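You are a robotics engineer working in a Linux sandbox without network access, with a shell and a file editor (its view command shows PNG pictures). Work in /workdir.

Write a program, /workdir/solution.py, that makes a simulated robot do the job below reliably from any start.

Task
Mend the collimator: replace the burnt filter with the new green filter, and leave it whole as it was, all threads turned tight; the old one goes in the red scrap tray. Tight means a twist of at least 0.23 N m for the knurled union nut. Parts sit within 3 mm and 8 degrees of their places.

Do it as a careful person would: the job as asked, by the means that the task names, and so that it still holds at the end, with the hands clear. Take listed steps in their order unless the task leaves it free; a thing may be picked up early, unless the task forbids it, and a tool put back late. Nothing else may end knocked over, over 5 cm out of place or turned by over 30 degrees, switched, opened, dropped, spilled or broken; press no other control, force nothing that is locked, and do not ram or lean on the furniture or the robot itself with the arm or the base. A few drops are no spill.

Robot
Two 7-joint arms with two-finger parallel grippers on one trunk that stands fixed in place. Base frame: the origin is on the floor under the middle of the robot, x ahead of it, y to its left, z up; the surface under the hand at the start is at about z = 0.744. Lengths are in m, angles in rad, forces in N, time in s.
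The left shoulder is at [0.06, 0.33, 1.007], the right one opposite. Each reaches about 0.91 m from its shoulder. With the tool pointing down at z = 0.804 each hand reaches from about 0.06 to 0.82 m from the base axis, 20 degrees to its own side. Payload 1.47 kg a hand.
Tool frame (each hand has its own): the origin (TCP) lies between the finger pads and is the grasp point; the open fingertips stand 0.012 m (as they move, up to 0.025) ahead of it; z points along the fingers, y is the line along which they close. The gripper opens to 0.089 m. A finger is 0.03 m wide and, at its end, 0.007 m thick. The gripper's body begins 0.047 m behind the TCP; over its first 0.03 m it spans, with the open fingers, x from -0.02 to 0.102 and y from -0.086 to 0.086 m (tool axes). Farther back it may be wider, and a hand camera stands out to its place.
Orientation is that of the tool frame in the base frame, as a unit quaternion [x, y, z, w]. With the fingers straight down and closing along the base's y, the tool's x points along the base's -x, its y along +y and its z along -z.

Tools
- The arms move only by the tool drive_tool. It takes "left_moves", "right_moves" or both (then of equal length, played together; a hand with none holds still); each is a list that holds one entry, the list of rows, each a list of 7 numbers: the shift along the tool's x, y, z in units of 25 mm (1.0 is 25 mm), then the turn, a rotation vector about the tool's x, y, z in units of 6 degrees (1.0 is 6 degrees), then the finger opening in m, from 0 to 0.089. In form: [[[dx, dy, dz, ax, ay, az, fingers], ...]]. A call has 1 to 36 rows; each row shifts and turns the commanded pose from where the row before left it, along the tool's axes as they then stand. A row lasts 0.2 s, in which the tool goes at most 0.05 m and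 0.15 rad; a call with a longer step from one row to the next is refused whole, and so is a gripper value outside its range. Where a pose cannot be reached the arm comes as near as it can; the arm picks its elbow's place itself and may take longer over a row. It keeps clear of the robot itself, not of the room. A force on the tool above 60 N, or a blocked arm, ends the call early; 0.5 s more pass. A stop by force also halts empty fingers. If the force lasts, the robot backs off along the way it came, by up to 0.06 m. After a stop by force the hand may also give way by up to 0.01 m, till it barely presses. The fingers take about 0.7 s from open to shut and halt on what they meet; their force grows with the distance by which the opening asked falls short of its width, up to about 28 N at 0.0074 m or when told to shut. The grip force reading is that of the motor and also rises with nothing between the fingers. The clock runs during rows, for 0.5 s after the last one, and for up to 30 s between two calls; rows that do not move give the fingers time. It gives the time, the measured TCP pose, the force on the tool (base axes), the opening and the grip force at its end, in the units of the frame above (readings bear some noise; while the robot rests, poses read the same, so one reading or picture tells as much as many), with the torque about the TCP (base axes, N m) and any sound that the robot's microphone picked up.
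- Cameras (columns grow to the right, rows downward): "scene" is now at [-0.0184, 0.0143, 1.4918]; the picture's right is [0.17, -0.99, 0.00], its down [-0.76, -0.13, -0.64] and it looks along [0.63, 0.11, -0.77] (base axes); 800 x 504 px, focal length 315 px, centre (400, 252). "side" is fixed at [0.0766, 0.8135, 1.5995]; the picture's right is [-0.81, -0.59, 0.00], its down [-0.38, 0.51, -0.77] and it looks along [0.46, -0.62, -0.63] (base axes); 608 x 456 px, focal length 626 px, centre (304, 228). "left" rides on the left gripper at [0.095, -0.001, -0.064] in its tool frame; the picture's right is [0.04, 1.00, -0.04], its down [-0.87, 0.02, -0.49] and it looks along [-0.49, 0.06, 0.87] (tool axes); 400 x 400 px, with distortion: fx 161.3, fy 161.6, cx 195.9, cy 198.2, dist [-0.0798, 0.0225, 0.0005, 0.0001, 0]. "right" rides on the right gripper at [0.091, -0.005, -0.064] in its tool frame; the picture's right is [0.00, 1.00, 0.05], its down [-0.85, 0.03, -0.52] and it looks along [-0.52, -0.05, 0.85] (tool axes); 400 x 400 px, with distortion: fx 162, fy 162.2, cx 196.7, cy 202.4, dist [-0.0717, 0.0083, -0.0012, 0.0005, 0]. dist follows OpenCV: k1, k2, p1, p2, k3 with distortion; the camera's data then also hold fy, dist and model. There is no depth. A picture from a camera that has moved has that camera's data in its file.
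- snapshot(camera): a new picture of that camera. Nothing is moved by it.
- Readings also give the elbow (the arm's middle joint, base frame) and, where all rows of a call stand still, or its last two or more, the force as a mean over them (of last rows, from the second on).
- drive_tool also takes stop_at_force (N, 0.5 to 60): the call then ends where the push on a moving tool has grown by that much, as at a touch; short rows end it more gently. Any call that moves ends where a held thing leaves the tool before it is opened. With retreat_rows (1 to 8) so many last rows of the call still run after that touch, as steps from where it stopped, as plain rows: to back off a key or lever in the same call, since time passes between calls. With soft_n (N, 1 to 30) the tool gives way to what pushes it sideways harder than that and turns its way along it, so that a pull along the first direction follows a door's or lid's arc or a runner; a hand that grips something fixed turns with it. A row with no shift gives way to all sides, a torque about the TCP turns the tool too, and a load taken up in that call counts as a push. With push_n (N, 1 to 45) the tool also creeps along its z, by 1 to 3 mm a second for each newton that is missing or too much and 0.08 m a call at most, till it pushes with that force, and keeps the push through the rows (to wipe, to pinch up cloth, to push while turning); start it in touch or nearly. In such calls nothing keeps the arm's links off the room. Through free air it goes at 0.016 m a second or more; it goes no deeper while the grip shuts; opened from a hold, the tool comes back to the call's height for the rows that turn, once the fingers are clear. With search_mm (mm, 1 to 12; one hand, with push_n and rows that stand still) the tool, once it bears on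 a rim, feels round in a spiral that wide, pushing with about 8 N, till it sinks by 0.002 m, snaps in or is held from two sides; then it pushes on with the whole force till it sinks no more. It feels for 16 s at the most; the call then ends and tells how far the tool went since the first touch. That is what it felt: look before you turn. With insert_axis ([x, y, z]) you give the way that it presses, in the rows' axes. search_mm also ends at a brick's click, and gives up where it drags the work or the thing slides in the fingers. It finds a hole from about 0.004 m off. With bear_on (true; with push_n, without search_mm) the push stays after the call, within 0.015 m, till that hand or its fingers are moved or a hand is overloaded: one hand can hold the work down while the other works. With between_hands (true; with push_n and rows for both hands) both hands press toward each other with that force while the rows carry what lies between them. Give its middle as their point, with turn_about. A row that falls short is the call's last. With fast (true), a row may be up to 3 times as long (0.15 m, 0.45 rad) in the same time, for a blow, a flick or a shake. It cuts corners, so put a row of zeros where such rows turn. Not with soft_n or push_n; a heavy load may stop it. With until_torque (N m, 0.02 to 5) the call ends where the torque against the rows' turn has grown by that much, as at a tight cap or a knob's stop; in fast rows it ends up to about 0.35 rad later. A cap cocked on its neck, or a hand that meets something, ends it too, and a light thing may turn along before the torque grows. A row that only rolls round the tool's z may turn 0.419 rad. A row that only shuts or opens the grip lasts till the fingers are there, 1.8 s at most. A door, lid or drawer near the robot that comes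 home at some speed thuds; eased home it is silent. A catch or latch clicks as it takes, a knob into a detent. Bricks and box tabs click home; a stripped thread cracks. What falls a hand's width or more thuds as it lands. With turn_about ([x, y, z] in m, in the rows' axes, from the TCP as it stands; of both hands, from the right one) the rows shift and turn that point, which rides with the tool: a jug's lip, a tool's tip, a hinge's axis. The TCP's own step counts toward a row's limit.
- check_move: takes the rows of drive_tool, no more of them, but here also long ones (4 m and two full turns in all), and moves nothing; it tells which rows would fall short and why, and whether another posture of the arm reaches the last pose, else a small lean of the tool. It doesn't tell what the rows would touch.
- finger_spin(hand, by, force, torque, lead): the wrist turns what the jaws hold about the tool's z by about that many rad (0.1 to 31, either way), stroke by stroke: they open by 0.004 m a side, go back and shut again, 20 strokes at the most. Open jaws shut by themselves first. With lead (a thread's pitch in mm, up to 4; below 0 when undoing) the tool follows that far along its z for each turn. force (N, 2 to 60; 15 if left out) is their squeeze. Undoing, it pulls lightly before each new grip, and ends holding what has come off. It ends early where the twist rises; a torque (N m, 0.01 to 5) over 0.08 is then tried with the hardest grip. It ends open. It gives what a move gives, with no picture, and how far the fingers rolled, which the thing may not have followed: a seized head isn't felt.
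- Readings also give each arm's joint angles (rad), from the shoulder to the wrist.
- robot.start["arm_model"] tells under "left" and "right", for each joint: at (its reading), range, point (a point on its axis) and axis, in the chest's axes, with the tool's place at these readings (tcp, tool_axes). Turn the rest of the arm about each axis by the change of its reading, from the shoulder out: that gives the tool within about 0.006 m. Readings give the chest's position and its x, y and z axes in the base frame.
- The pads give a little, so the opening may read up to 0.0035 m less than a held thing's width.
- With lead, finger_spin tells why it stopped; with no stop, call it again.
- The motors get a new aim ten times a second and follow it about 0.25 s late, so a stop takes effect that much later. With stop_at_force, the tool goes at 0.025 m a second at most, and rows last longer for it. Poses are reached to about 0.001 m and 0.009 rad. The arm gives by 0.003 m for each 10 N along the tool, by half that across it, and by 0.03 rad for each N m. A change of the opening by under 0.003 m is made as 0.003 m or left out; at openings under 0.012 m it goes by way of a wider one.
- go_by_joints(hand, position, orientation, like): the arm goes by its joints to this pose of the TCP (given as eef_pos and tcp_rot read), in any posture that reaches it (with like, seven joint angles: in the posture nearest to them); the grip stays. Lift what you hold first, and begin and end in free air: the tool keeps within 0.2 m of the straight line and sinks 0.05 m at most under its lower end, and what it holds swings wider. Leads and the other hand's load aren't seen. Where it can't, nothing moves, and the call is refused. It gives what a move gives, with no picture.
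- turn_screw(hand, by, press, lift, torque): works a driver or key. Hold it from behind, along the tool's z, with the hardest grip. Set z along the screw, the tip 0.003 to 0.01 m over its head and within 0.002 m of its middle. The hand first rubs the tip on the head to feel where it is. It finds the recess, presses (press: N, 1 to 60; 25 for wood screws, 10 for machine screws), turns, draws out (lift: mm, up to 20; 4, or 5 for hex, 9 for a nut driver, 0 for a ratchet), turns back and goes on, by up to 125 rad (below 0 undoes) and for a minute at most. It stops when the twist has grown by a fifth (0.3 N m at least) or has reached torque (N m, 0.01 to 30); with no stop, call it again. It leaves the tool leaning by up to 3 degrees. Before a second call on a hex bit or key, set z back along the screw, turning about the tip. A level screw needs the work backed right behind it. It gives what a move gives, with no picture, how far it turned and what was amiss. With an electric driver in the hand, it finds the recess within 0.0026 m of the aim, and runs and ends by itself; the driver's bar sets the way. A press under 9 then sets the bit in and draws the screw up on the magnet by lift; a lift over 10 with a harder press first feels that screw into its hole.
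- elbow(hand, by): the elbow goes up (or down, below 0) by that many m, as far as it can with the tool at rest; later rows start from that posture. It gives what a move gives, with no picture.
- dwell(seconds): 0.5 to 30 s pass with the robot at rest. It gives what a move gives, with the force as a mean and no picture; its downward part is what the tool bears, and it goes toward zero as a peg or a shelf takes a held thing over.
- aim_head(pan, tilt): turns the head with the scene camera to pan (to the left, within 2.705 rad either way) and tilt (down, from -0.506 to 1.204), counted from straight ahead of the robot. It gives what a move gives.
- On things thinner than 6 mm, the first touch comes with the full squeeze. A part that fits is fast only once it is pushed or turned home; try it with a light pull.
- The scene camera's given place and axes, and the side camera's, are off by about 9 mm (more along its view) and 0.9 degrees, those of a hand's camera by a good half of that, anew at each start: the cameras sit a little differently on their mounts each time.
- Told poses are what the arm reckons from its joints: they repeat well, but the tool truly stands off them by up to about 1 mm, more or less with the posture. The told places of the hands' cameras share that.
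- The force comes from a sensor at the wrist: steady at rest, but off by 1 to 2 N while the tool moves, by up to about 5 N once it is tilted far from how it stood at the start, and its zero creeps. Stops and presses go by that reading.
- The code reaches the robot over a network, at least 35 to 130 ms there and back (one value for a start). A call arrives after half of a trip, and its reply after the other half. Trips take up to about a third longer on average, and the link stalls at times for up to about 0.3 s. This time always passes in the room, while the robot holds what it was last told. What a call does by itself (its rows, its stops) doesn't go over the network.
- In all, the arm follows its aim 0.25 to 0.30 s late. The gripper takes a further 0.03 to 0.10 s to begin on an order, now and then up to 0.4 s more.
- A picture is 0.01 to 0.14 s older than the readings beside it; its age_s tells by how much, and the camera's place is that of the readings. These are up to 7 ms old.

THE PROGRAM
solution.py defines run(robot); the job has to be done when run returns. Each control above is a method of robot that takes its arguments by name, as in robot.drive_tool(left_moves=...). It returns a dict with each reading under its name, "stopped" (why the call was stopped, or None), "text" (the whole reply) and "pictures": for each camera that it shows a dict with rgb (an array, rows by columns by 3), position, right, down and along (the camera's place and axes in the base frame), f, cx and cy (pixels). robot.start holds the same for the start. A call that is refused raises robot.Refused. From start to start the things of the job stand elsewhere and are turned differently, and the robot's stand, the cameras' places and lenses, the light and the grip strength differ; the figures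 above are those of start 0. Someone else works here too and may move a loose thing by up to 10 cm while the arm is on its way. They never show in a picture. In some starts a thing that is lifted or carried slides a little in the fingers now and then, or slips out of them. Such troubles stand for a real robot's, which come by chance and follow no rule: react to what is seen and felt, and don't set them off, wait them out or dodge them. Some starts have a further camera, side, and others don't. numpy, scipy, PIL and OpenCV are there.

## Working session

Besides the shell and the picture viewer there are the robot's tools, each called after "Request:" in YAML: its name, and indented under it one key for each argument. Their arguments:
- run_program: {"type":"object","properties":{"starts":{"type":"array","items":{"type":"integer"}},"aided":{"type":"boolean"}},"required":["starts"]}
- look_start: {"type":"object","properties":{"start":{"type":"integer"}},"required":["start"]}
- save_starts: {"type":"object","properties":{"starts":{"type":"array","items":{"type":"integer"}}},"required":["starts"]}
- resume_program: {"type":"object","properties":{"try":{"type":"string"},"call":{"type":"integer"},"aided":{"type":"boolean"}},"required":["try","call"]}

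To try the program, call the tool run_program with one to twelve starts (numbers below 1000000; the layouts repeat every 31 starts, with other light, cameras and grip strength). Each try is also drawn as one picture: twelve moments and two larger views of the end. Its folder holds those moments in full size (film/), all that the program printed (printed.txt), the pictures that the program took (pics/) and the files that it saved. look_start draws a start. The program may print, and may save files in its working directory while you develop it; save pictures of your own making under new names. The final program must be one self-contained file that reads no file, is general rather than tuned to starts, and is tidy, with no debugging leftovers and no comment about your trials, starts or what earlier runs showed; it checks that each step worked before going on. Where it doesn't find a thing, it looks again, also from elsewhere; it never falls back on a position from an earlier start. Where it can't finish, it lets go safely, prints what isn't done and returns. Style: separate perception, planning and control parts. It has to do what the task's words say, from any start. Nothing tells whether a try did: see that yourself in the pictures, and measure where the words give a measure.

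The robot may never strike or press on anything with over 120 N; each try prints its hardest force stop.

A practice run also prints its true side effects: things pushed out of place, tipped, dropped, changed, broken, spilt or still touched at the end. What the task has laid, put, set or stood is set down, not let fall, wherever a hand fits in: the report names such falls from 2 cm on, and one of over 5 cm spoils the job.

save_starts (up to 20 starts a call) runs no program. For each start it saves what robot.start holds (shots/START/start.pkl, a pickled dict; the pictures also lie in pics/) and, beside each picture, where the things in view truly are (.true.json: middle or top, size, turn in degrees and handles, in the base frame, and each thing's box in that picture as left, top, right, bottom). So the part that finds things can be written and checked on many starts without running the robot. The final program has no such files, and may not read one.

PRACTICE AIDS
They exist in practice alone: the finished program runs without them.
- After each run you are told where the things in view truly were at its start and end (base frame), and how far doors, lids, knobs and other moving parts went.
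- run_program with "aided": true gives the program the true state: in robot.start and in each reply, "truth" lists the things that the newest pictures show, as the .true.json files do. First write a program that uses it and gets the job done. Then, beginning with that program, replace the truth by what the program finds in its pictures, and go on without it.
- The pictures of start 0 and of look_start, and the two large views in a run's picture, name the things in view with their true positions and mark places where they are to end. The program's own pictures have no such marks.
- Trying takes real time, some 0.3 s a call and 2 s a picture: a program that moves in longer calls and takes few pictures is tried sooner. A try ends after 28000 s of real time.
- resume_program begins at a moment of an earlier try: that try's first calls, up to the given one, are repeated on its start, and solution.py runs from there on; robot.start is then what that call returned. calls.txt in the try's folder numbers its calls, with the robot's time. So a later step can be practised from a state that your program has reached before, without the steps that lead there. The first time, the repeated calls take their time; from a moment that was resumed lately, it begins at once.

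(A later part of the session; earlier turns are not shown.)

```bash
cd /workdir && cat src/job.py
```

```text
# ======================================================================================================================
# Control: turning the nut
# ======================================================================================================================

LEAD = 0.0015 / (2 * np.pi)
THREAD_LENGTH = 0.00525
TIGHT = 0.40


class Turner:
    """Turns the nut on the stand in strokes, giving way to the forces that the thread puts on the hand."""

    def __init__(self, planner, arm, tilt):
        self.planner, self.scene, self.arm, self.tilt = planner, planner.scene, arm, tilt
        self.nut = self.scene.nut
        self.span = planner.span(arm, tilt)
        self.offset = self.nut.pose.p - self.scene.seat(self.nut)
        self.unloaded = arm.wrench

    @property
    def roll(self):
        return wrap(split_axes(self.arm.aim.R)[1] - self.arm.outward(self.scene.seat(self.nut)))

    @property
    def wrench(self):
        """Force and torque of the nut on the hand, in base axes."""
        return (self.arm.wrench - self.unloaded) @ self.arm.pose.R.T

    def pose(self, roll, rise=0.0):
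        seat = self.scene.seat(self.nut)
        nut_pose = Pose(seat + self.offset + rise * UP, np.eye(3))
        return self.planner.grasp(self.nut, nut_pose, self.arm.outward(seat) + roll, self.tilt)

    def take_hold(self, roll):
        """Lets go, rolls to where a stroke begins, sees that the stand is still there, and grips the nut."""
        arm, scene = self.arm, self.scene
        if not arm.opening:
            arm.release(0.014)
        count = 1 + int(abs(roll - self.roll) / (0.25 if self.tilt else 0.4))
        if arm.drive([self.pose(angle) for angle in np.linspace(self.roll, roll, count + 1)[1:]], fast=True):
            raise Mishap("the hand met something while going round the nut")
        before = scene.plate.pose
        if not scene.track(scene.plate, arm.look()) or apart(scene.plate.pose.p, before.p) > 0.005:
            raise Mishap("the stand has moved")
        if apart(scene.plate.pose.p, before.p) > 0.001:
            arm.drive([self.pose(roll)])
        else:
            scene.plate.pose = before
        self.unloaded = arm.wrench
        arm.grip(self.nut)
        self.give_way(0)

    def give_way(self, press):
        self.offset += np.clip((self.wrench[0] - press * UP) * [1e-4, 1e-4, 2e-4], -0.001, 0.001)

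    def stroke(self, end, limit, press):
        """Turns the nut till the tool's roll is at the end; tells whether the twist reached the limit before."""
        way = np.sign(end - self.roll)
        for stop in np.linspace(self.roll, end, 2 + int(abs(end - self.roll) / 1.8))[1:]:
            start = self.roll
            angles = np.linspace(start, stop, 2 + int(abs(stop - start) / 0.13))[1:]
            stopped = self.arm.drive([self.pose(angle, LEAD * (angle - start)) for angle in angles],
                                     until_torque=max(0.08, limit + way * self.wrench[1, 2]))
            self.offset[2] += LEAD * (self.roll - start)
            self.give_way(press)
            if stopped:
                return True
        return False

    def lifts_off(self):
        """Tries the nut with a light pull."""
        start, height = self.arm.aim, self.arm.pose.p[2]
        if not self.arm.feel(raised(start, 0.007), 5, step=0.0012) and self.arm.pose.p[2] > height + 0.0045:
            self.offset[2] += 0.007
            return True
        self.arm.drive([start])
        return False

    def undo(self):
        """Unscrews the nut, and ends holding it just above the thread."""
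        turned = 0.0
        for _ in range(int(8 * np.pi / self.span) + 2):
            self.take_hold(-self.span)
            if self.stroke(self.span, 0.75, -2.5):
                self.stroke(max(self.roll - 0.3, -self.span - 0.1), 0.3, 0)
            turned += self.roll + self.span
            if self.lifts_off():
                self.nut.pose = Pose(self.scene.seat(self.nut) + self.offset[2] * UP, np.eye(3))
                return
        raise Unfinished("the union nut doesn't come off")

    def do_up(self):
        """Runs the nut down till it resists, then tightens it in small steps; gives how far it went down."""
        height = self.offset[2]
        for _ in range(int(8 * np.pi / self.span) + 4):
            if self.arm.opening or self.roll < 0.3 - self.span:
                self.take_hold(self.span)
            if self.stroke(-self.span, 0.15, 1.5) and self.tighten():
                self.arm.release()
                return height - self.offset[2]
        raise Mishap("the union nut doesn't come tight")

    def tighten(self):
        """Turns on in small steps while the nut resists; tells whether it bore the twist that counts as tight."""
        for _ in range(24):
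            twist = self.wrench[1, 2]
            if twist > TIGHT:
                return True
            if self.roll < 0.1 - self.span:
                self.take_hold(self.span / 2)
            self.give_way(0)
            self.arm.drive([self.pose(self.roll - (0.12 if twist < 0.2 else 0.06))] * 2)
        return False


# ======================================================================================================================
# Control: the job
# ======================================================================================================================

ATTEMPTS = 8
SURVEY_SPOTS = ((0.545, 0.14), (0.545, -0.02), (0.47, 0.26), (0.42, 0.05), (0.6, 0.3))


class Job:
    def __init__(self, robot):
        self.robot = robot
        self.arms = [Arm(robot, "right"), Arm(robot, "left")]
        self.arm = None
        self.scene = Scene()
        self.planner = Planner(self.scene, self.arms)
        self.to_do = ["find the collimator and its parts", "open the collimator", "put the burnt filter in the tray",
                      "fit the green filter", "put the other parts back", "tighten the union nut"]

    # ---- getting about

    def use(self, arm):
        """Gives the work area to one arm, or to none."""
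        if self.arm not in (arm, None):
            self.rest(self.arm)
        self.arm = arm

    def rest(self, arm):
        arm.opening = WIDE_OPEN
        above = within_reach(arm, Pose(at_level(arm.aim.p, max(arm.aim.p[2], 1.05)), arm.aim.R))
        arm.go(above, Pose(np.array([0.36, 1.2 * arm.shoulder[1], 1.1]), tool_axes(-arm.sense)))

    def travel(self, goal, opening=None):
        arm = self.arm
        arm.opening = opening or arm.opening
        arm.go(*self.planner.way(arm, goal, max(arm.opening, arm.reading("grip_width")), arm.load, arm.held))

    def overlook(self, point, height):
        """Takes a picture from about straight above a point."""
        heading = self.arm.outward(point)
        pose = Pose(at_level(point - 0.03 * toward(heading), self.scene.table + height), tool_axes(heading, 0.45))
        self.travel(within_reach(self.arm, pose), None if self.arm.load else WIDE_OPEN)
        return self.arm.look()

    def survey_view(self, spot):
        self.travel(Pose(np.array([spot[0], self.arm.sense * spot[1], 1.04]), tool_axes(0, 0.26)), WIDE_OPEN)
        return self.arm.look()

    def nearest_arm(self, point):
        return min(self.arms, key=lambda arm: apart(point, arm.shoulder) - 0.05 * (arm is self.arm))

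    # ---- looking

    def survey(self):
        """Finds the slabs and the green filter, measures the collimator and sets the cameras' mounts right."""
        scene, views = self.scene, {}
        self.arm = self.arms[-1]
        for arm in self.arms:
            self.use(arm)
            seen = [self.survey_view(spot) for spot in SURVEY_SPOTS[:2]]
            arm.mount = mount_from_fingers(seen)
            views[arm] = [view.remounted(arm.mount) for view in seen]
        further = list(SURVEY_SPOTS[2:])
        for slab in scene.slabs:
            while True:
                seen = sum(views.values(), [])
                for view in reversed(seen):
                    if not slab.pose:
                        scene.discover(slab, [other for other in seen if other is not view] + [view])
                if slab.pose:
                    break
                if not further:
                    raise Unfinished(f"the {slab.name} isn't to be seen")
                views[self.arm].append(self.survey_view(further.pop(0)))
        views[self.arm].append(self.overlook(scene.plate.pose.p, 0.175))
        for _ in range(2):
            for arm, change in zip(self.arms, scene.measure([views[arm] for arm in self.arms])[0]):
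                arm.mount = arm.mount + change
                views[arm] = [view.remounted(change) for view in views[arm]]
        scene.new.pose = Pose(scene.board.pose.p, np.eye(3))
        scene.map_strangers(sum(views.values(), []))
        self.search(scene.new)
        scene.map_strangers(sum(views.values(), []))

    def keep_sight(self, slab, view):
        """Updates a slab's place, looking from higher up if need be; tells whether it is where it was."""
        before = slab.pose.p
        if self.scene.track(slab, view):
            return apart(slab.pose.p, before) < 0.006
        for shift in ((0, 0, 0), (-0.06, 0.08, 0), (-0.06, -0.08, 0)):
            if self.scene.track(slab, self.overlook(before + shift, 0.25)):
                return False
        raise Unfinished(f"the {slab.name} isn't to be seen")

    def search(self, part):
        """Finds a loose part and how it lies, looking first where it was and then farther around."""
        scene, tried = self.scene, []
        last = part.middle
        for shift, height in [((0, 0, 0), 0.16)] + [((x, y, 0), 0.28) for x, y in ((0, 0), (-0.15, 0.15), (-0.15, -0.15))]:
            self.use(self.nearest_arm(last + shift))
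            view = self.overlook(last + shift, height)
            for slab in scene.slabs:
                scene.track(slab, view)
            spots = [spot for spot in scene.spots_like(part, view) if all(apart(spot, old) > 0.01 for old in tried)]
            for spot in spots[:3]:
                tried.append(spot)
                self.use(self.nearest_arm(spot))
                views = []
                for pose in self.planner.viewpoints(self.arm, spot + part.height / 2 * UP, 3):
                    self.travel(pose, 0.07)
                    views.append(self.arm.look())
                if views and scene.inspect(part, views, spot):
                    return
        raise Unfinished(f"the {part.name} isn't to be found")

    def sight(self, part):
        """Takes a new look at a part that isn't held; tells whether it is where it was."""
        view = self.arm.look()
        if part in self.scene.stack:
            return self.keep_sight(self.scene.plate, view)
        if self.scene.follow(part, view):
            return True
        self.arm.go(within_reach(self.arm, raised(self.arm.aim, HOVER)))
        self.search(part)
        return False

    # ---- picking and placing

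    def reach_round(self, part, grasp):
        """Brings the open jaws down around a part; gives up, with the hand clear, if the part has been moved."""
        arm, hold = self.arm, grasp.p - part.pose.p
        top = self.scene.tube if part in self.scene.stack and part is self.scene.nut else part
        above = max(HOVER, placed(top.points, top.pose)[:, 2].max() + 0.04 - grasp.p[2])
        self.travel(raised(grasp, above), part.width + JAW_ROOM)
        if not self.sight(part):
            return False
        arm.go(Pose(part.pose.p + hold + (above - 0.008) * UP, grasp.R))
        if arm.feel(Pose(part.pose.p + hold, grasp.R), 6):
            raise Mishap(f"the fingers met something on the way to the {part.name}")
        if part not in self.scene.stack:
            self.scene.follow(part, arm.look())
        elif not self.scene.track(self.scene.plate, arm.look()) or apart(part.pose.p + hold, arm.pose.p) > 0.006:
            raise Mishap(f"the {part.name} isn't between the fingers")
        if apart(part.pose.p + hold, arm.pose.p) > 0.001:
            arm.drive([Pose(arm.aim.p + at_level(part.pose.p + hold - arm.pose.p, 0), arm.aim.R)])
        return True

    def lift(self, part, height):
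        """Lifts what the jaws hold straight up and sees how it sits in them."""
        arm, scene = self.arm, self.scene
        if part in scene.stack:
            scene.stack.remove(part)
        if part is not scene.nut:
            scene.follow(part, arm.look())
        arm.take(part)
        goal = raised(arm.aim, height)
        if arm.feel(goal, 8) and arm.feel(goal, 12):
            raise Mishap(f"the {part.name} is caught")

    def bring_over(self, part, goal, spots):
        """Carries a held part over its goal; gives the tool's pose to set it down, or none if it sits askew."""
        arm, scene = self.arm, self.scene
        for _ in range(4):
            pose = self.planner.placing(arm, part, arm.held, goal, spots and spots()).pose
            if pose is None:
                return None
            above = scene.tube.height + HOVER if part is scene.nut and goal is scene.plate else HOVER
            self.travel(raised(pose, above))
            view, expected = arm.look(), part.pose.p
            if not self.keep_sight(goal, view):
                continue
            steady = scene.follow(part, view) and apart(part.pose.p, expected) < 0.002
            if goal is not scene.plate:
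                return pose
            if not steady:
                return None
            arm.take(part)
            return self.planner.setting(part, arm.held, pose.R, scene.seat(part))
        return None

    def set_down(self, part, pose):
        arm = self.arm
        if not arm.feel(raised(pose, 0.01), 4, step=0.004):
            arm.touch_down(pose, 3)
        else:
            arm.touch_down(pose, 3)
        arm.release()
        if lean_of(part.pose) < 0.2:
            part.pose = Pose(at_level(part.pose.p, self.scene.level(part.pose.p)), np.eye(3))
        arm.go(raised(arm.aim, HOVER))
        if not (part.upright and self.scene.follow(part, arm.look())):
            self.search(part)

    def insert(self, part, pose):
        """Sets a ring or the tube into its seat, feeling round for it if it lands on the rim."""
        arm, scene = self.arm, self.scene
        arm.feel(raised(pose, 0.008), 4, step=0.004)
        pose = Pose(pose.p + at_level(arm.aim.p - arm.pose.p, 0), pose.R)
        high = arm.touch_down(pose, 4)
        if 0.0012 < high < 0.005:
            arm.drive([arm.aim] * 5, push_n=5, search_mm=4)
            arm.check_load()
            high = arm.pose.p[2] - pose.p[2]
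        if high > 0.0018:
            raise Mishap(f"the {part.name} doesn't go into its seat")
        arm.release()
        arm.go(raised(Pose(arm.aim.p, pose.R), HOVER))
        view = arm.look()
        scene.track(scene.plate, view)
        part.pose = Pose(scene.seat(part), np.eye(3))
        if not scene.follow(part, view) or apart(part.pose.p, scene.seat(part)) > 0.0025:
            raise Mishap(f"the {part.name} doesn't sit in its seat")
        scene.stack.append(part)

    def screw_on(self, nut, pose):
        """Lowers the nut over the tube onto its thread and turns it tight."""
        arm, scene = self.arm, self.scene
        pose = raised(pose, THREAD_LENGTH * scene.scale)
        arm.go(Pose(at_level(pose.p, arm.aim.p[2] - 0.005), pose.R))
        arm.feel(raised(pose, 0.01), 4, step=0.004)
        turner = Turner(self.planner, arm, np.arcsin(pose.R[2, 0]) * (pose.R[2, 0] > 0.05))
        pose = Pose(pose.p + at_level(arm.aim.p - arm.pose.p, 0), pose.R)
        if arm.touch_down(pose, 3) > 0.002:
            raise Mishap("the union nut doesn't get down to its thread")
        arm.load = None
        scene.stack.append(nut)
        turner.offset += arm.aim.p - turner.pose(turner.roll).p
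        turner.give_way(2.5)
        turner.do_up()
        arm.go(within_reach(arm, raised(arm.aim, 0.09)))

    def deliver(self, part, goal, final):
        """Takes the held part to a goal, or to the board to be gripped anew; tells whether it got there."""
        scene = self.scene
        def relay():
            return self.planner.relay_spots(part, final)

        pose = self.bring_over(part, goal, None if goal is final else relay)
        if pose is None and goal is not scene.board:
            goal = scene.board
            pose = self.bring_over(part, goal, relay)
        if pose is None:
            raise Unfinished(f"there is no place within reach for the {part.name}")
        if goal is not scene.plate:
            self.set_down(part, pose)
            return goal is final and (goal is scene.board or goal.beyond(part.middle) < 0)
        (self.screw_on if part is scene.nut else self.insert)(part, pose)
        return True

    def move(self, part, goal):
        """Brings a part to the board, the tray or its seat on the stand, starting over after any mishap."""
        lost = False
        for _ in range(ATTEMPTS):
            try:
                stop = goal
                if lost:
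                    self.back_off(part)
                    lost = False
                if not self.arm.load:
                    stop = self.pick(part, goal)
                if stop and self.deliver(part, stop, goal):
                    return
            except Mishap as mishap:
                print(f"Trying again: {mishap}.")
                lost = True
        raise Unfinished(f"the {part.name} couldn't be brought to the {goal.name}")

    def pick(self, part, goal):
        """Picks a part up; gives where it is to go next, or none if it wasn't where it had been."""
        scene = self.scene
        if part is scene.nut and part in scene.stack:
            return self.unscrew() and goal
        transfer = self.planner.transfer(part, goal, self.arm)
        if transfer is None:
            raise Unfinished(f"the {part.name} is out of reach")
        self.use(transfer.arm)
        if not self.reach_round(part, transfer.grasp):
            return None
        self.arm.grip(part)
        self.lift(part, 0.02)
        return transfer.goal

    def unscrew(self):
        nut, strokes = self.scene.nut, self.planner.strokes()
        if strokes is None:
            raise Unfinished("the union nut is out of reach")
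        self.use(strokes.arm)
        turner = Turner(self.planner, self.arm, strokes.tilt)
        if not self.reach_round(nut, turner.pose(0 if strokes.tilt else np.pi / 2 - strokes.span)):
            return None
        turner.take_hold(min(np.pi / 2 - strokes.span, strokes.span))
        turner.undo()
        height = self.scene.tube.pose.p[2] + self.scene.tube.height + 0.01 - nut.pose.p[2]
        if not reaches(self.arm, raised(self.arm.aim, height)):
            self.arm.drive([turner.pose(roll) for roll in np.arange(turner.roll, 0, -0.13)])
        self.lift(nut, height)
        return True

    def back_off(self, part):
        """After a mishap: gets the hand clear, and finds the part again unless it is held or on the stand."""
        arm = self.arm
        if not arm.load and not arm.opening:
            arm.jaws(max(part.width, float(arm.reading("grip_width"))) + 0.012)
        level = self.scene.table + (0.18 if part is self.scene.nut else 0.12)
        arm.feel(within_reach(arm, raised(arm.aim, max(0.01, level - arm.aim.p[2]))), 15)
        if not arm.load and part not in self.scene.stack:
            self.search(part)

    # ---- the steps

    def mend(self):
        scene, parked = self.scene, []
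        self.survey()
        self.to_do.pop(0)
        while scene.stack[-1] is not scene.old:
            parked.append(scene.stack[-1])
            self.move(parked[-1], scene.board)
            if parked[-1] is scene.tube:
                view = self.overlook(scene.plate.pose.p, 0.13)
                if self.keep_sight(scene.plate, view):
                    scene.sort_rings(view)
        self.to_do.pop(0)
        self.move(scene.old, scene.tray)
        self.to_do.pop(0)
        self.move(scene.new, scene.plate)
        self.to_do.pop(0)
        for part in reversed(parked):
            self.move(part, scene.plate)
        self.to_do.clear()
        self.use(None)


def run(robot):
    job = Job(robot)
    try:
        job.mend()
    except (Mishap, Unfinished, robot.Refused) as trouble:
        print(f"Stopped: {trouble}. Not done: {'; '.join(job.to_do)}.")
```

```bash
cd /workdir && cat src/things.py
```

```text
# ======================================================================================================================
# Perception: the things of the job
# ======================================================================================================================

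FINGER = box((-0.01475, 0.01475), (0, 0.00725), (-0.036, 0))
FINGER_RIB = box((-0.007, 0.013), (0.004, 0.012), (-0.045, -0.014))
KNUCKLE = np.vstack([box((-0.018, 0.018), (0.002, 0.019), (-0.033,)), box((-0.018, 0.018), (0.0, 0.04), (-0.06,))])
PALM = box((-0.04, 0.06), (-0.07, 0.07), (-0.065, -0.047))


class Colour(namedtuple("Colour", "tint hue span saturation")):
    def matches(self, rgb):
        hue, saturation, _ = cv2.cvtColor(np.float32(rgb)[None, None], cv2.COLOR_RGB2HSV)[0, 0]
        return abs((hue - self.hue + 180) % 360 - 180) <= self.span and np.prod(saturation - self.saturation) <= 0


DARK = Colour(np.array([-0.33, -0.33, -0.33]), 0, 180, np.array([0.0, 0.3]))
CREAM = Colour(np.array([0.7, 0.4, -0.9]), 48, 35, np.array([0.06, 0.4]))
RED = Colour(np.array([1.0, -0.8, -0.2]), 0, 22, np.array([0.5, 1.0]))
GREEN = Colour(np.array([-0.9, 1.0, -0.3]), 125, 45, np.array([0.16, 1.0]))
BLUE = Colour(np.array([-0.6, -0.4, 1.0]), 222, 30, np.array([0.25, 1.0]))
BROWN = Colour(np.array([1.0, -0.2, -1.2]), 20, 17, np.array([0.22, 0.8]))
BRASS = Colour(np.array([0.7, 0.4, -1.4]), 40, 15, np.array([0.4, 1.0]))
STEEL = Colour(None, 0, 180, np.array([0.0, 0.25]))

# Nominal shapes in mm: convex pieces, the hole that shows in the top, the width between the jaws, the height at which
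# they pinch and how far the fingertips go past it. The collimator's true scale is measured.
Shape = namedtuple("Shape", "profiles hole width pinch bite")
RING = Shape([[(9, 0), (9, 3.3)], [(12.65, 3.3), (12.65, 14.9)]], None, 26, 10, 5)
TUBE = Shape([[(9, 0), (9, 3)], [(12.75, 3), (12.75, 10.5)], [(6, 10.5), (6, 45), (2.7, 59.9)]], None, 12.5, 32, 12)
NUT = Shape([[(21.2, 0), (21.7, 1.5), (21.7, 44), (21.25, 45.4)]], 7.1, 43.6, 39, 11)
BOSS, BOSS_RIM = lathe((17.5, 18), (15.9, 39)), lathe((15.9, 39))
NUT_RIM, BARREL = lathe((21.25, 76.5)), lathe((6, 80), (6, 104.8), (2.7, 119.7))
SEAT_HEIGHT, RING_STEP, SPIGOT, NUT_HEIGHT = 0.036, 0.0119, 0.003, 0.0311


class Part:
    """A round part. Its pose has the origin in the middle of its foot and z along its axis."""

    def __init__(self, name, shape, colour):
        self.name, self.shape, self.colour, self.pose = name, shape, colour, None
        self.least_share = 0.3 if colour is STEEL else 0.5
        self.resize(1.0)

    def resize(self, scale):
        shape = self.shape
        self.pieces = [lathe(*profile) * scale for profile in shape.profiles]
        self.points = np.concatenate(self.pieces)
        self.radius, _, self.height = self.points.max(0)
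        self.width, self.pinch, self.bite = np.array([shape.width, shape.pinch, shape.bite]) * scale / 1000

    @property
    def middle(self):
        return placed(self.height / 2 * UP, self.pose)

    @property
    def upright(self):
        return lean_of(self.pose) < 0.01

    def bodies(self, view, pose, tint, cover):
        bodies = [Body(view, self.pieces, pose, tint, cover)]
        if self.shape.hole:
            rim = self.points[self.points[:, 2] == self.height]
            hole = rim * np.append([self.shape.hole / self.shape.profiles[0][-1][0]] * 2, 1)
            if unit(view.p - placed(self.height * UP, pose)) @ pose.R[:, 2] < 0.3:
                cover = [view.hull(self.points, pose)]
            bodies += [Body(view, [rim], pose, None, cover), Body(view, [hole], pose, DARK.tint, cover)]
        return bodies

    def shows(self, view, pose):
        """Whether the picture has the part's colour just inside its outline."""
        _, pixels, normals = outline(Body(view, self.pieces[-2:], pose, None, view.hand()))
        if len(pixels) < 12:
            return False
        return self.colour.matches(np.median(view.colours((pixels - 2 * normals)[None])[0], 0))


class Slab:
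    """A flat rectangular thing on the table. Its pose has the origin in the middle of its underside."""

    def __init__(self, name, colour, sides, height, wall, floor):
        self.name, self.colour, self.sides, self.floor = name, colour, sides, floor
        self.corners = box((-0.5, 0.5), (-0.5, 0.5), wall)
        self.size, self.pose = np.array([*sides, height]), None

    @property
    def top(self):
        """The level on which things rest."""
        return self.pose.p[2] + self.floor * self.size[2]

    def beyond(self, points):
        """How far points lie outside the edges; below 0 inside."""
        return (np.abs((points[..., :2] - self.pose.p[:2]) @ self.pose.R[:2, :2]) - self.size[:2] / 2).max(-1)

    def body(self, view, pose, size, cover):
        return Body(view, [self.corners], Pose(pose.p, pose.R * size), self.colour.tint, cover)

    def sightings(self, views, table):
        """Rectangles of the slab's kind in the newest view, fitted in all of them: (share, pose, size)."""
        hands = [view.hand() for view in views]
        for middle, sides, yaw, fill, colour in patches(views[-1].plan(table + self.size[2]), self.colour.tint):
            if fill > 0.8 and self.sides[0] < min(sides) and max(sides) < self.sides[1] and self.colour.matches(colour):
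                def guess(x):
                    return (Pose(at_level(middle, table) + x[:3], turn((yaw + x[3]) * UP)),
                            np.append(sides + x[4:], self.size[2]))

                x, share = fit(lambda x: [self.body(view, *guess(x), hand) for view, hand in zip(views, hands)],
                               [0.003, 0.003, 0.002 * (len(views) > 1), 0.03, 0.003, 0.003])
                if share > 0.4 and abs(x[2]) < 0.025:
                    yield (share, *guess(x))


def finger_bodies(view):
    return [Body(view, [FINGER], pose, DARK.tint, [view.hull(FINGER_RIB, pose), view.hull(KNUCKLE, pose)])
            for pose in view.fingers()]


def mount_from_fingers(views):
    """How a camera's mount has to change for the fingers to appear where they do."""
    found = []
    for start in box((-0.007, 0, 0.007), (-0.007, 0, 0.007), (0,), (0,), (0,), (0,)):
        x, share = fit(lambda x: [body for view in views for body in finger_bodies(view.remounted(start + x))],
                       [0.005] * 3 + [0.001] * 3, (12, 8, 5, 3, 2, 2))
        found.append((share, start + x))
    return max(found, key=lambda entry: entry[0])[1]


class Scene:
    """What is known of the table and the things on it."""

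    def __init__(self):
        self.table, self.scale = 0.744, 1.0
        self.plate = Slab("service stand", DARK, (0.09, 0.145), 0.018, wall=(0.13, 0.945), floor=1)
        self.board = Slab("service board", CREAM, (0.11, 0.21), 0.008, wall=(1,), floor=1)
        self.tray = Slab("scrap tray", RED, (0.085, 0.145), 0.028, wall=(0.15, 1), floor=0.15)
        self.slabs = [self.plate, self.board, self.tray]
        self.nut, self.tube = Part("union nut", NUT, STEEL), Part("collimator tube", TUBE, BRASS)
        self.disc, self.old = Part("pinhole disc", RING, BLUE), Part("burnt filter", RING, BROWN)
        self.new = Part("green filter", RING, GREEN)
        self.parts = [self.new, self.old, self.disc, self.tube, self.nut]
        self.stack = [self.old, self.disc, self.tube, self.nut]
        self.strangers = np.zeros((0, 2))

    def seat(self, part):
        """Where the foot of a part is on the stand, or will be if it goes on next."""
        layer = self.stack.index(part) if part in self.stack else len(self.stack)
        return self.plate.pose.p + self.scale * (NUT_HEIGHT if part is self.nut else SEAT_HEIGHT + layer * RING_STEP) * UP

    def restack(self):
        for part in self.stack:
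            part.pose = Pose(self.seat(part), np.eye(3))

    def level(self, point, margin=0.0):
        """Height of the surface under a point."""
        return max([self.table] + [slab.top for slab in self.slabs if slab.beyond(point) < margin])

    def cover(self, view, behind=None, at=None):
        """Outlines of the hand and the parts, or of only those that may hide a given part."""
        limit = np.inf if behind is None else np.linalg.norm((behind.middle if at is None else at) - view.p)
        return view.hand() + [view.hull(piece, part.pose) for part in self.parts
                              if part.pose and part is not behind and np.linalg.norm(part.middle - view.p) < limit
                              for piece in part.pieces[-1 if self.nut in self.stack else 0:]]

    def tint(self, part, point):
        """The tint in which a part stands out at a place."""
        return -RED.tint if self.tray.beyond(point) < 0 else part.colour.tint

    def discover(self, slab, views):
        """Looks for a slab that isn't known yet. The stand is told from other dark things by its brass tube."""
        def has_tube(pose):
            barrel = pose.p + box(*[np.linspace(-0.008, 0.008, 5)] * 2, (0.09, 0.1, 0.11))
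            return sum(map(BRASS.matches, np.nan_to_num(views[-1].colours(views[-1].project(barrel)[None])[0]))) > 3

        found = [entry for entry in slab.sightings(views, self.table) if slab is not self.plate or has_tube(entry[1])]
        if found:
            _, slab.pose, slab.size = max(found, key=lambda entry: entry[0])

    def crown(self, view, stand, nut_rise, cover):
        """Bodies of what is topmost on the stand."""
        if self.nut in self.stack:
            return [Body(view, [NUT_RIM], raised(stand, nut_rise), None, cover + [view.hull(BARREL, stand)]),
                    Body(view, [BARREL], stand, BRASS.tint, cover)]
        if self.stack:
            top = self.stack[-1]
            return top.bodies(view, Pose(at_level(stand.p, top.pose.p[2]), np.eye(3)), top.colour.tint, cover)
        return [Body(view, [BOSS_RIM], stand, -DARK.tint, cover)]

    def measure(self, views_of_hands):
        """Fits the slabs, the whole collimator and the cameras' mounts together; gives the mounts' changes."""
        self.table, self.scale = self.plate.pose.p[2], self.plate.size[:2].sum() / 0.23
        self.restack()
        covers = [[self.cover(view) for view in views] for views in views_of_hands]

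        def layout(x):
            table, scale = self.table + x[0], self.scale + x[1]
            sizes = [scale * np.array([0.1195, 0.1095, 0.018]) + [x[2], x[2], 0], self.board.size + [*x[3:5], 0]]
            poses = [Pose(at_level(slab.pose.p[:2] + change[:2], table), turn(change[2] * UP) @ slab.pose.R)
                     for slab, change in zip(self.slabs, (x[5:8], x[8:11]))]
            return table, scale, list(zip(self.slabs, poses, sizes))

        def model(x):
            _, scale, slabs = layout(x)
            stand, bodies = Pose(slabs[0][1].p, scale * np.eye(3)), []
            for views, hidden, change in zip(views_of_hands, covers, x[12:].reshape(-1, 6)):
                for view, cover in zip(views, hidden):
                    view = view.remounted(change)
                    bodies += finger_bodies(view) + [slab.body(view, pose, size, cover) for slab, pose, size in slabs]
                    bodies += self.crown(view, stand, x[11], [])
            return bodies

        spread = [0.003, 0.02, 0.0003, 0.003, 0.003] + [0.003, 0.003, 0.03] * 2 + [0.0003]
        x, share = fit(model, spread + ([0.002] * 3 + [0.005] * 3) * len(views_of_hands))
        self.table, self.scale, slabs = layout(x)
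        for slab, pose, size in slabs:
            slab.pose, slab.size = pose, size
        self.tray.pose = Pose(at_level(self.tray.pose.p, self.table), self.tray.pose.R)
        for part in self.parts:
            part.resize(self.scale)
        self.restack()
        return x[12:].reshape(-1, 6), share

    def bare(self, view):
        """Cells in which a view shows the smooth table around the slabs."""
        plan = np.log(cv2.GaussianBlur(view.plan(self.table), (0, 0), 1.3) + 10)
        outside = np.min([slab.beyond(PLAN) for slab in self.slabs], 0)
        around = (outside > 0.02) & (outside < 0.05)
        change = plan - np.nanmedian(plan[around], 0)
        slope = np.linalg.norm(np.gradient(plan.mean(2)), axis=0)
        plain = (np.ptp(change, axis=2) < 0.09) & (np.abs(change.mean(2) + 0.15) < 0.4) & (slope < 0.03)
        _, labels = cv2.connectedComponents(cv2.morphologyEx(np.uint8(plain), cv2.MORPH_OPEN, np.ones((5, 5))))
        return np.isin(labels, 1 + np.flatnonzero(np.bincount(labels[around])[1:] > 0.1 * around.sum()))

    def map_strangers(self, views):
        """Notes the border of the free table near the work. Anything may stand beyond it, glass too."""
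        outside = np.min([slab.beyond(PLAN) - slab.size[2] / 2 for slab in self.slabs]
                         + [apart(PLAN, self.new.middle[:2]) - 0.025], 0)
        free = np.any([self.bare(view) for view in views], 0) & (outside < 0.075) | (outside < 0.004)
        free = cv2.morphologyEx(np.uint8(free), cv2.MORPH_CLOSE, np.ones((7, 7)))
        contours = cv2.findContours(free, cv2.RETR_LIST, cv2.CHAIN_APPROX_NONE)[0]
        self.strangers = PLAN[0, 0] + CELL * np.concatenate([contour[::6, 0] for contour in contours])

    def track(self, slab, view):
        """Finds a known slab again, where it was or else nearby; tells whether it did."""
        def guesses():
            yield slab.pose
            for _, pose, size in slab.sightings([view], self.table):
                if np.abs(size - slab.size).max() < 0.008 and apart(pose.p, slab.pose.p) < 0.2:
                    yield pose

        cover = self.cover(view)
        for guess in guesses():
            x, share = fit(lambda x: [slab.body(view, slid(guess, *x), slab.size, cover)], [0.002, 0.002, 0.02])
            if share > 0.6:
                slab.pose = slid(guess, *x)
                self.restack()
                if slab is self.plate and apart(view.tool.p, slab.pose.p) < 0.06:
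                    self.centre_stand(view)
                return True
        return False

    def centre_stand(self, view):
        """Sets the stand's place by what is topmost on it, if enough of that is seen."""
        cover = view.hand() + [view.hull(part.points, part.pose) for part in self.parts if part not in self.stack]
        stand = Pose(self.plate.pose.p, self.scale * np.eye(3))
        x, share = fit(lambda x: self.crown(view, slid(stand, *x[:2]), x[2], cover), [0.0007, 0.0007, 0.003])
        if share > 0.65:
            self.plate.pose = slid(self.plate.pose, *x[:2])
            self.restack()

    def follow(self, part, view):
        """Finds a part again within a few mm of where it is thought to be; tells whether it did."""
        tint, cover = self.tint(part, part.middle), self.cover(view, behind=part)
        x, share = fit(lambda x: part.bodies(view, slid(part.pose, *x), tint, cover), [0.002, 0.002])
        if share < part.least_share or not part.shows(view, slid(part.pose, *x)):
            return False
        part.pose = slid(part.pose, *x)
        return True

    def sort_rings(self, view):
        """Sees which of the two rings on the open stand is the upper one."""
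        lower, upper = self.stack
        if lower.shows(view, upper.pose) and not upper.shows(view, upper.pose):
            self.stack.reverse()
            self.restack()

    def spots_like(self, part, view):
        """Places where a view shows a patch of a part's colour and size, the likeliest first."""
        near = part.middle if part.pose else self.board.pose.p
        level, longest = self.table + 0.004 + part.radius, np.hypot(2 * part.radius, part.height)
        others = [other.middle for other in self.parts if other.pose and other is not part]
        found = []
        tints = [-CREAM.tint, DARK.tint, -DARK.tint] if part.colour is STEEL else [part.colour.tint]
        for tint in tints + [-RED.tint]:
            for middle, sides, _, _, colour in patches(view.plan(level), tint):
                if part.radius < min(sides) and max(sides) < 1.4 * longest and part.colour.matches(colour):
                    middle = at_level(middle, level)
                    if all(apart(middle, known) > 0.018 for known in found + others):
                        found.append(middle)
        return sorted(found, key=lambda middle: apart(middle, near))

    def inspect(self, part, views, middle):
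        """Finds how a part lies from views all round it; tells whether it is there."""
        tint, covers = self.tint(part, middle), [self.cover(view, behind=part, at=middle) for view in views]
        lying = [(np.cos(lean) * UP + np.sin(lean) * toward(angle), 0.3)
                 for lean, count in ((0.5, 4), (np.pi / 2, 10)) for angle in np.arange(count) * 2 * np.pi / count]
        found = []
        for axis, play in [(UP, 0), (-UP, 0)] + lying:
            def guess(x):
                R = turn(swing_to(axis)) @ turn([x[3], x[4], 0])
                return Pose(middle + x[:3] - R[:, 2] * part.height / 2, R)

            x, share = fit(lambda x: [body for view, cover in zip(views, covers)
                                      for body in part.bodies(view, guess(x), tint, cover)],
                           [0.004] * 3 + [play] * 2, (10, 7, 5, 3, 2, 2))
            pose = guess(x)
            points = placed(part.points, pose)
            float_height = min(point[2] - self.level(point, -0.002) for point in points[::3])
            if all(part.shows(view, pose) for view in views[:1]):
                found.append((share - 0.2 * play - 50 * max(0, abs(float_height) - 0.002), pose))
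        score, pose = max(found, key=lambda entry: entry[0], default=(0, None))
        if score > part.least_share:
            part.pose = pose
        return score > part.least_share
```

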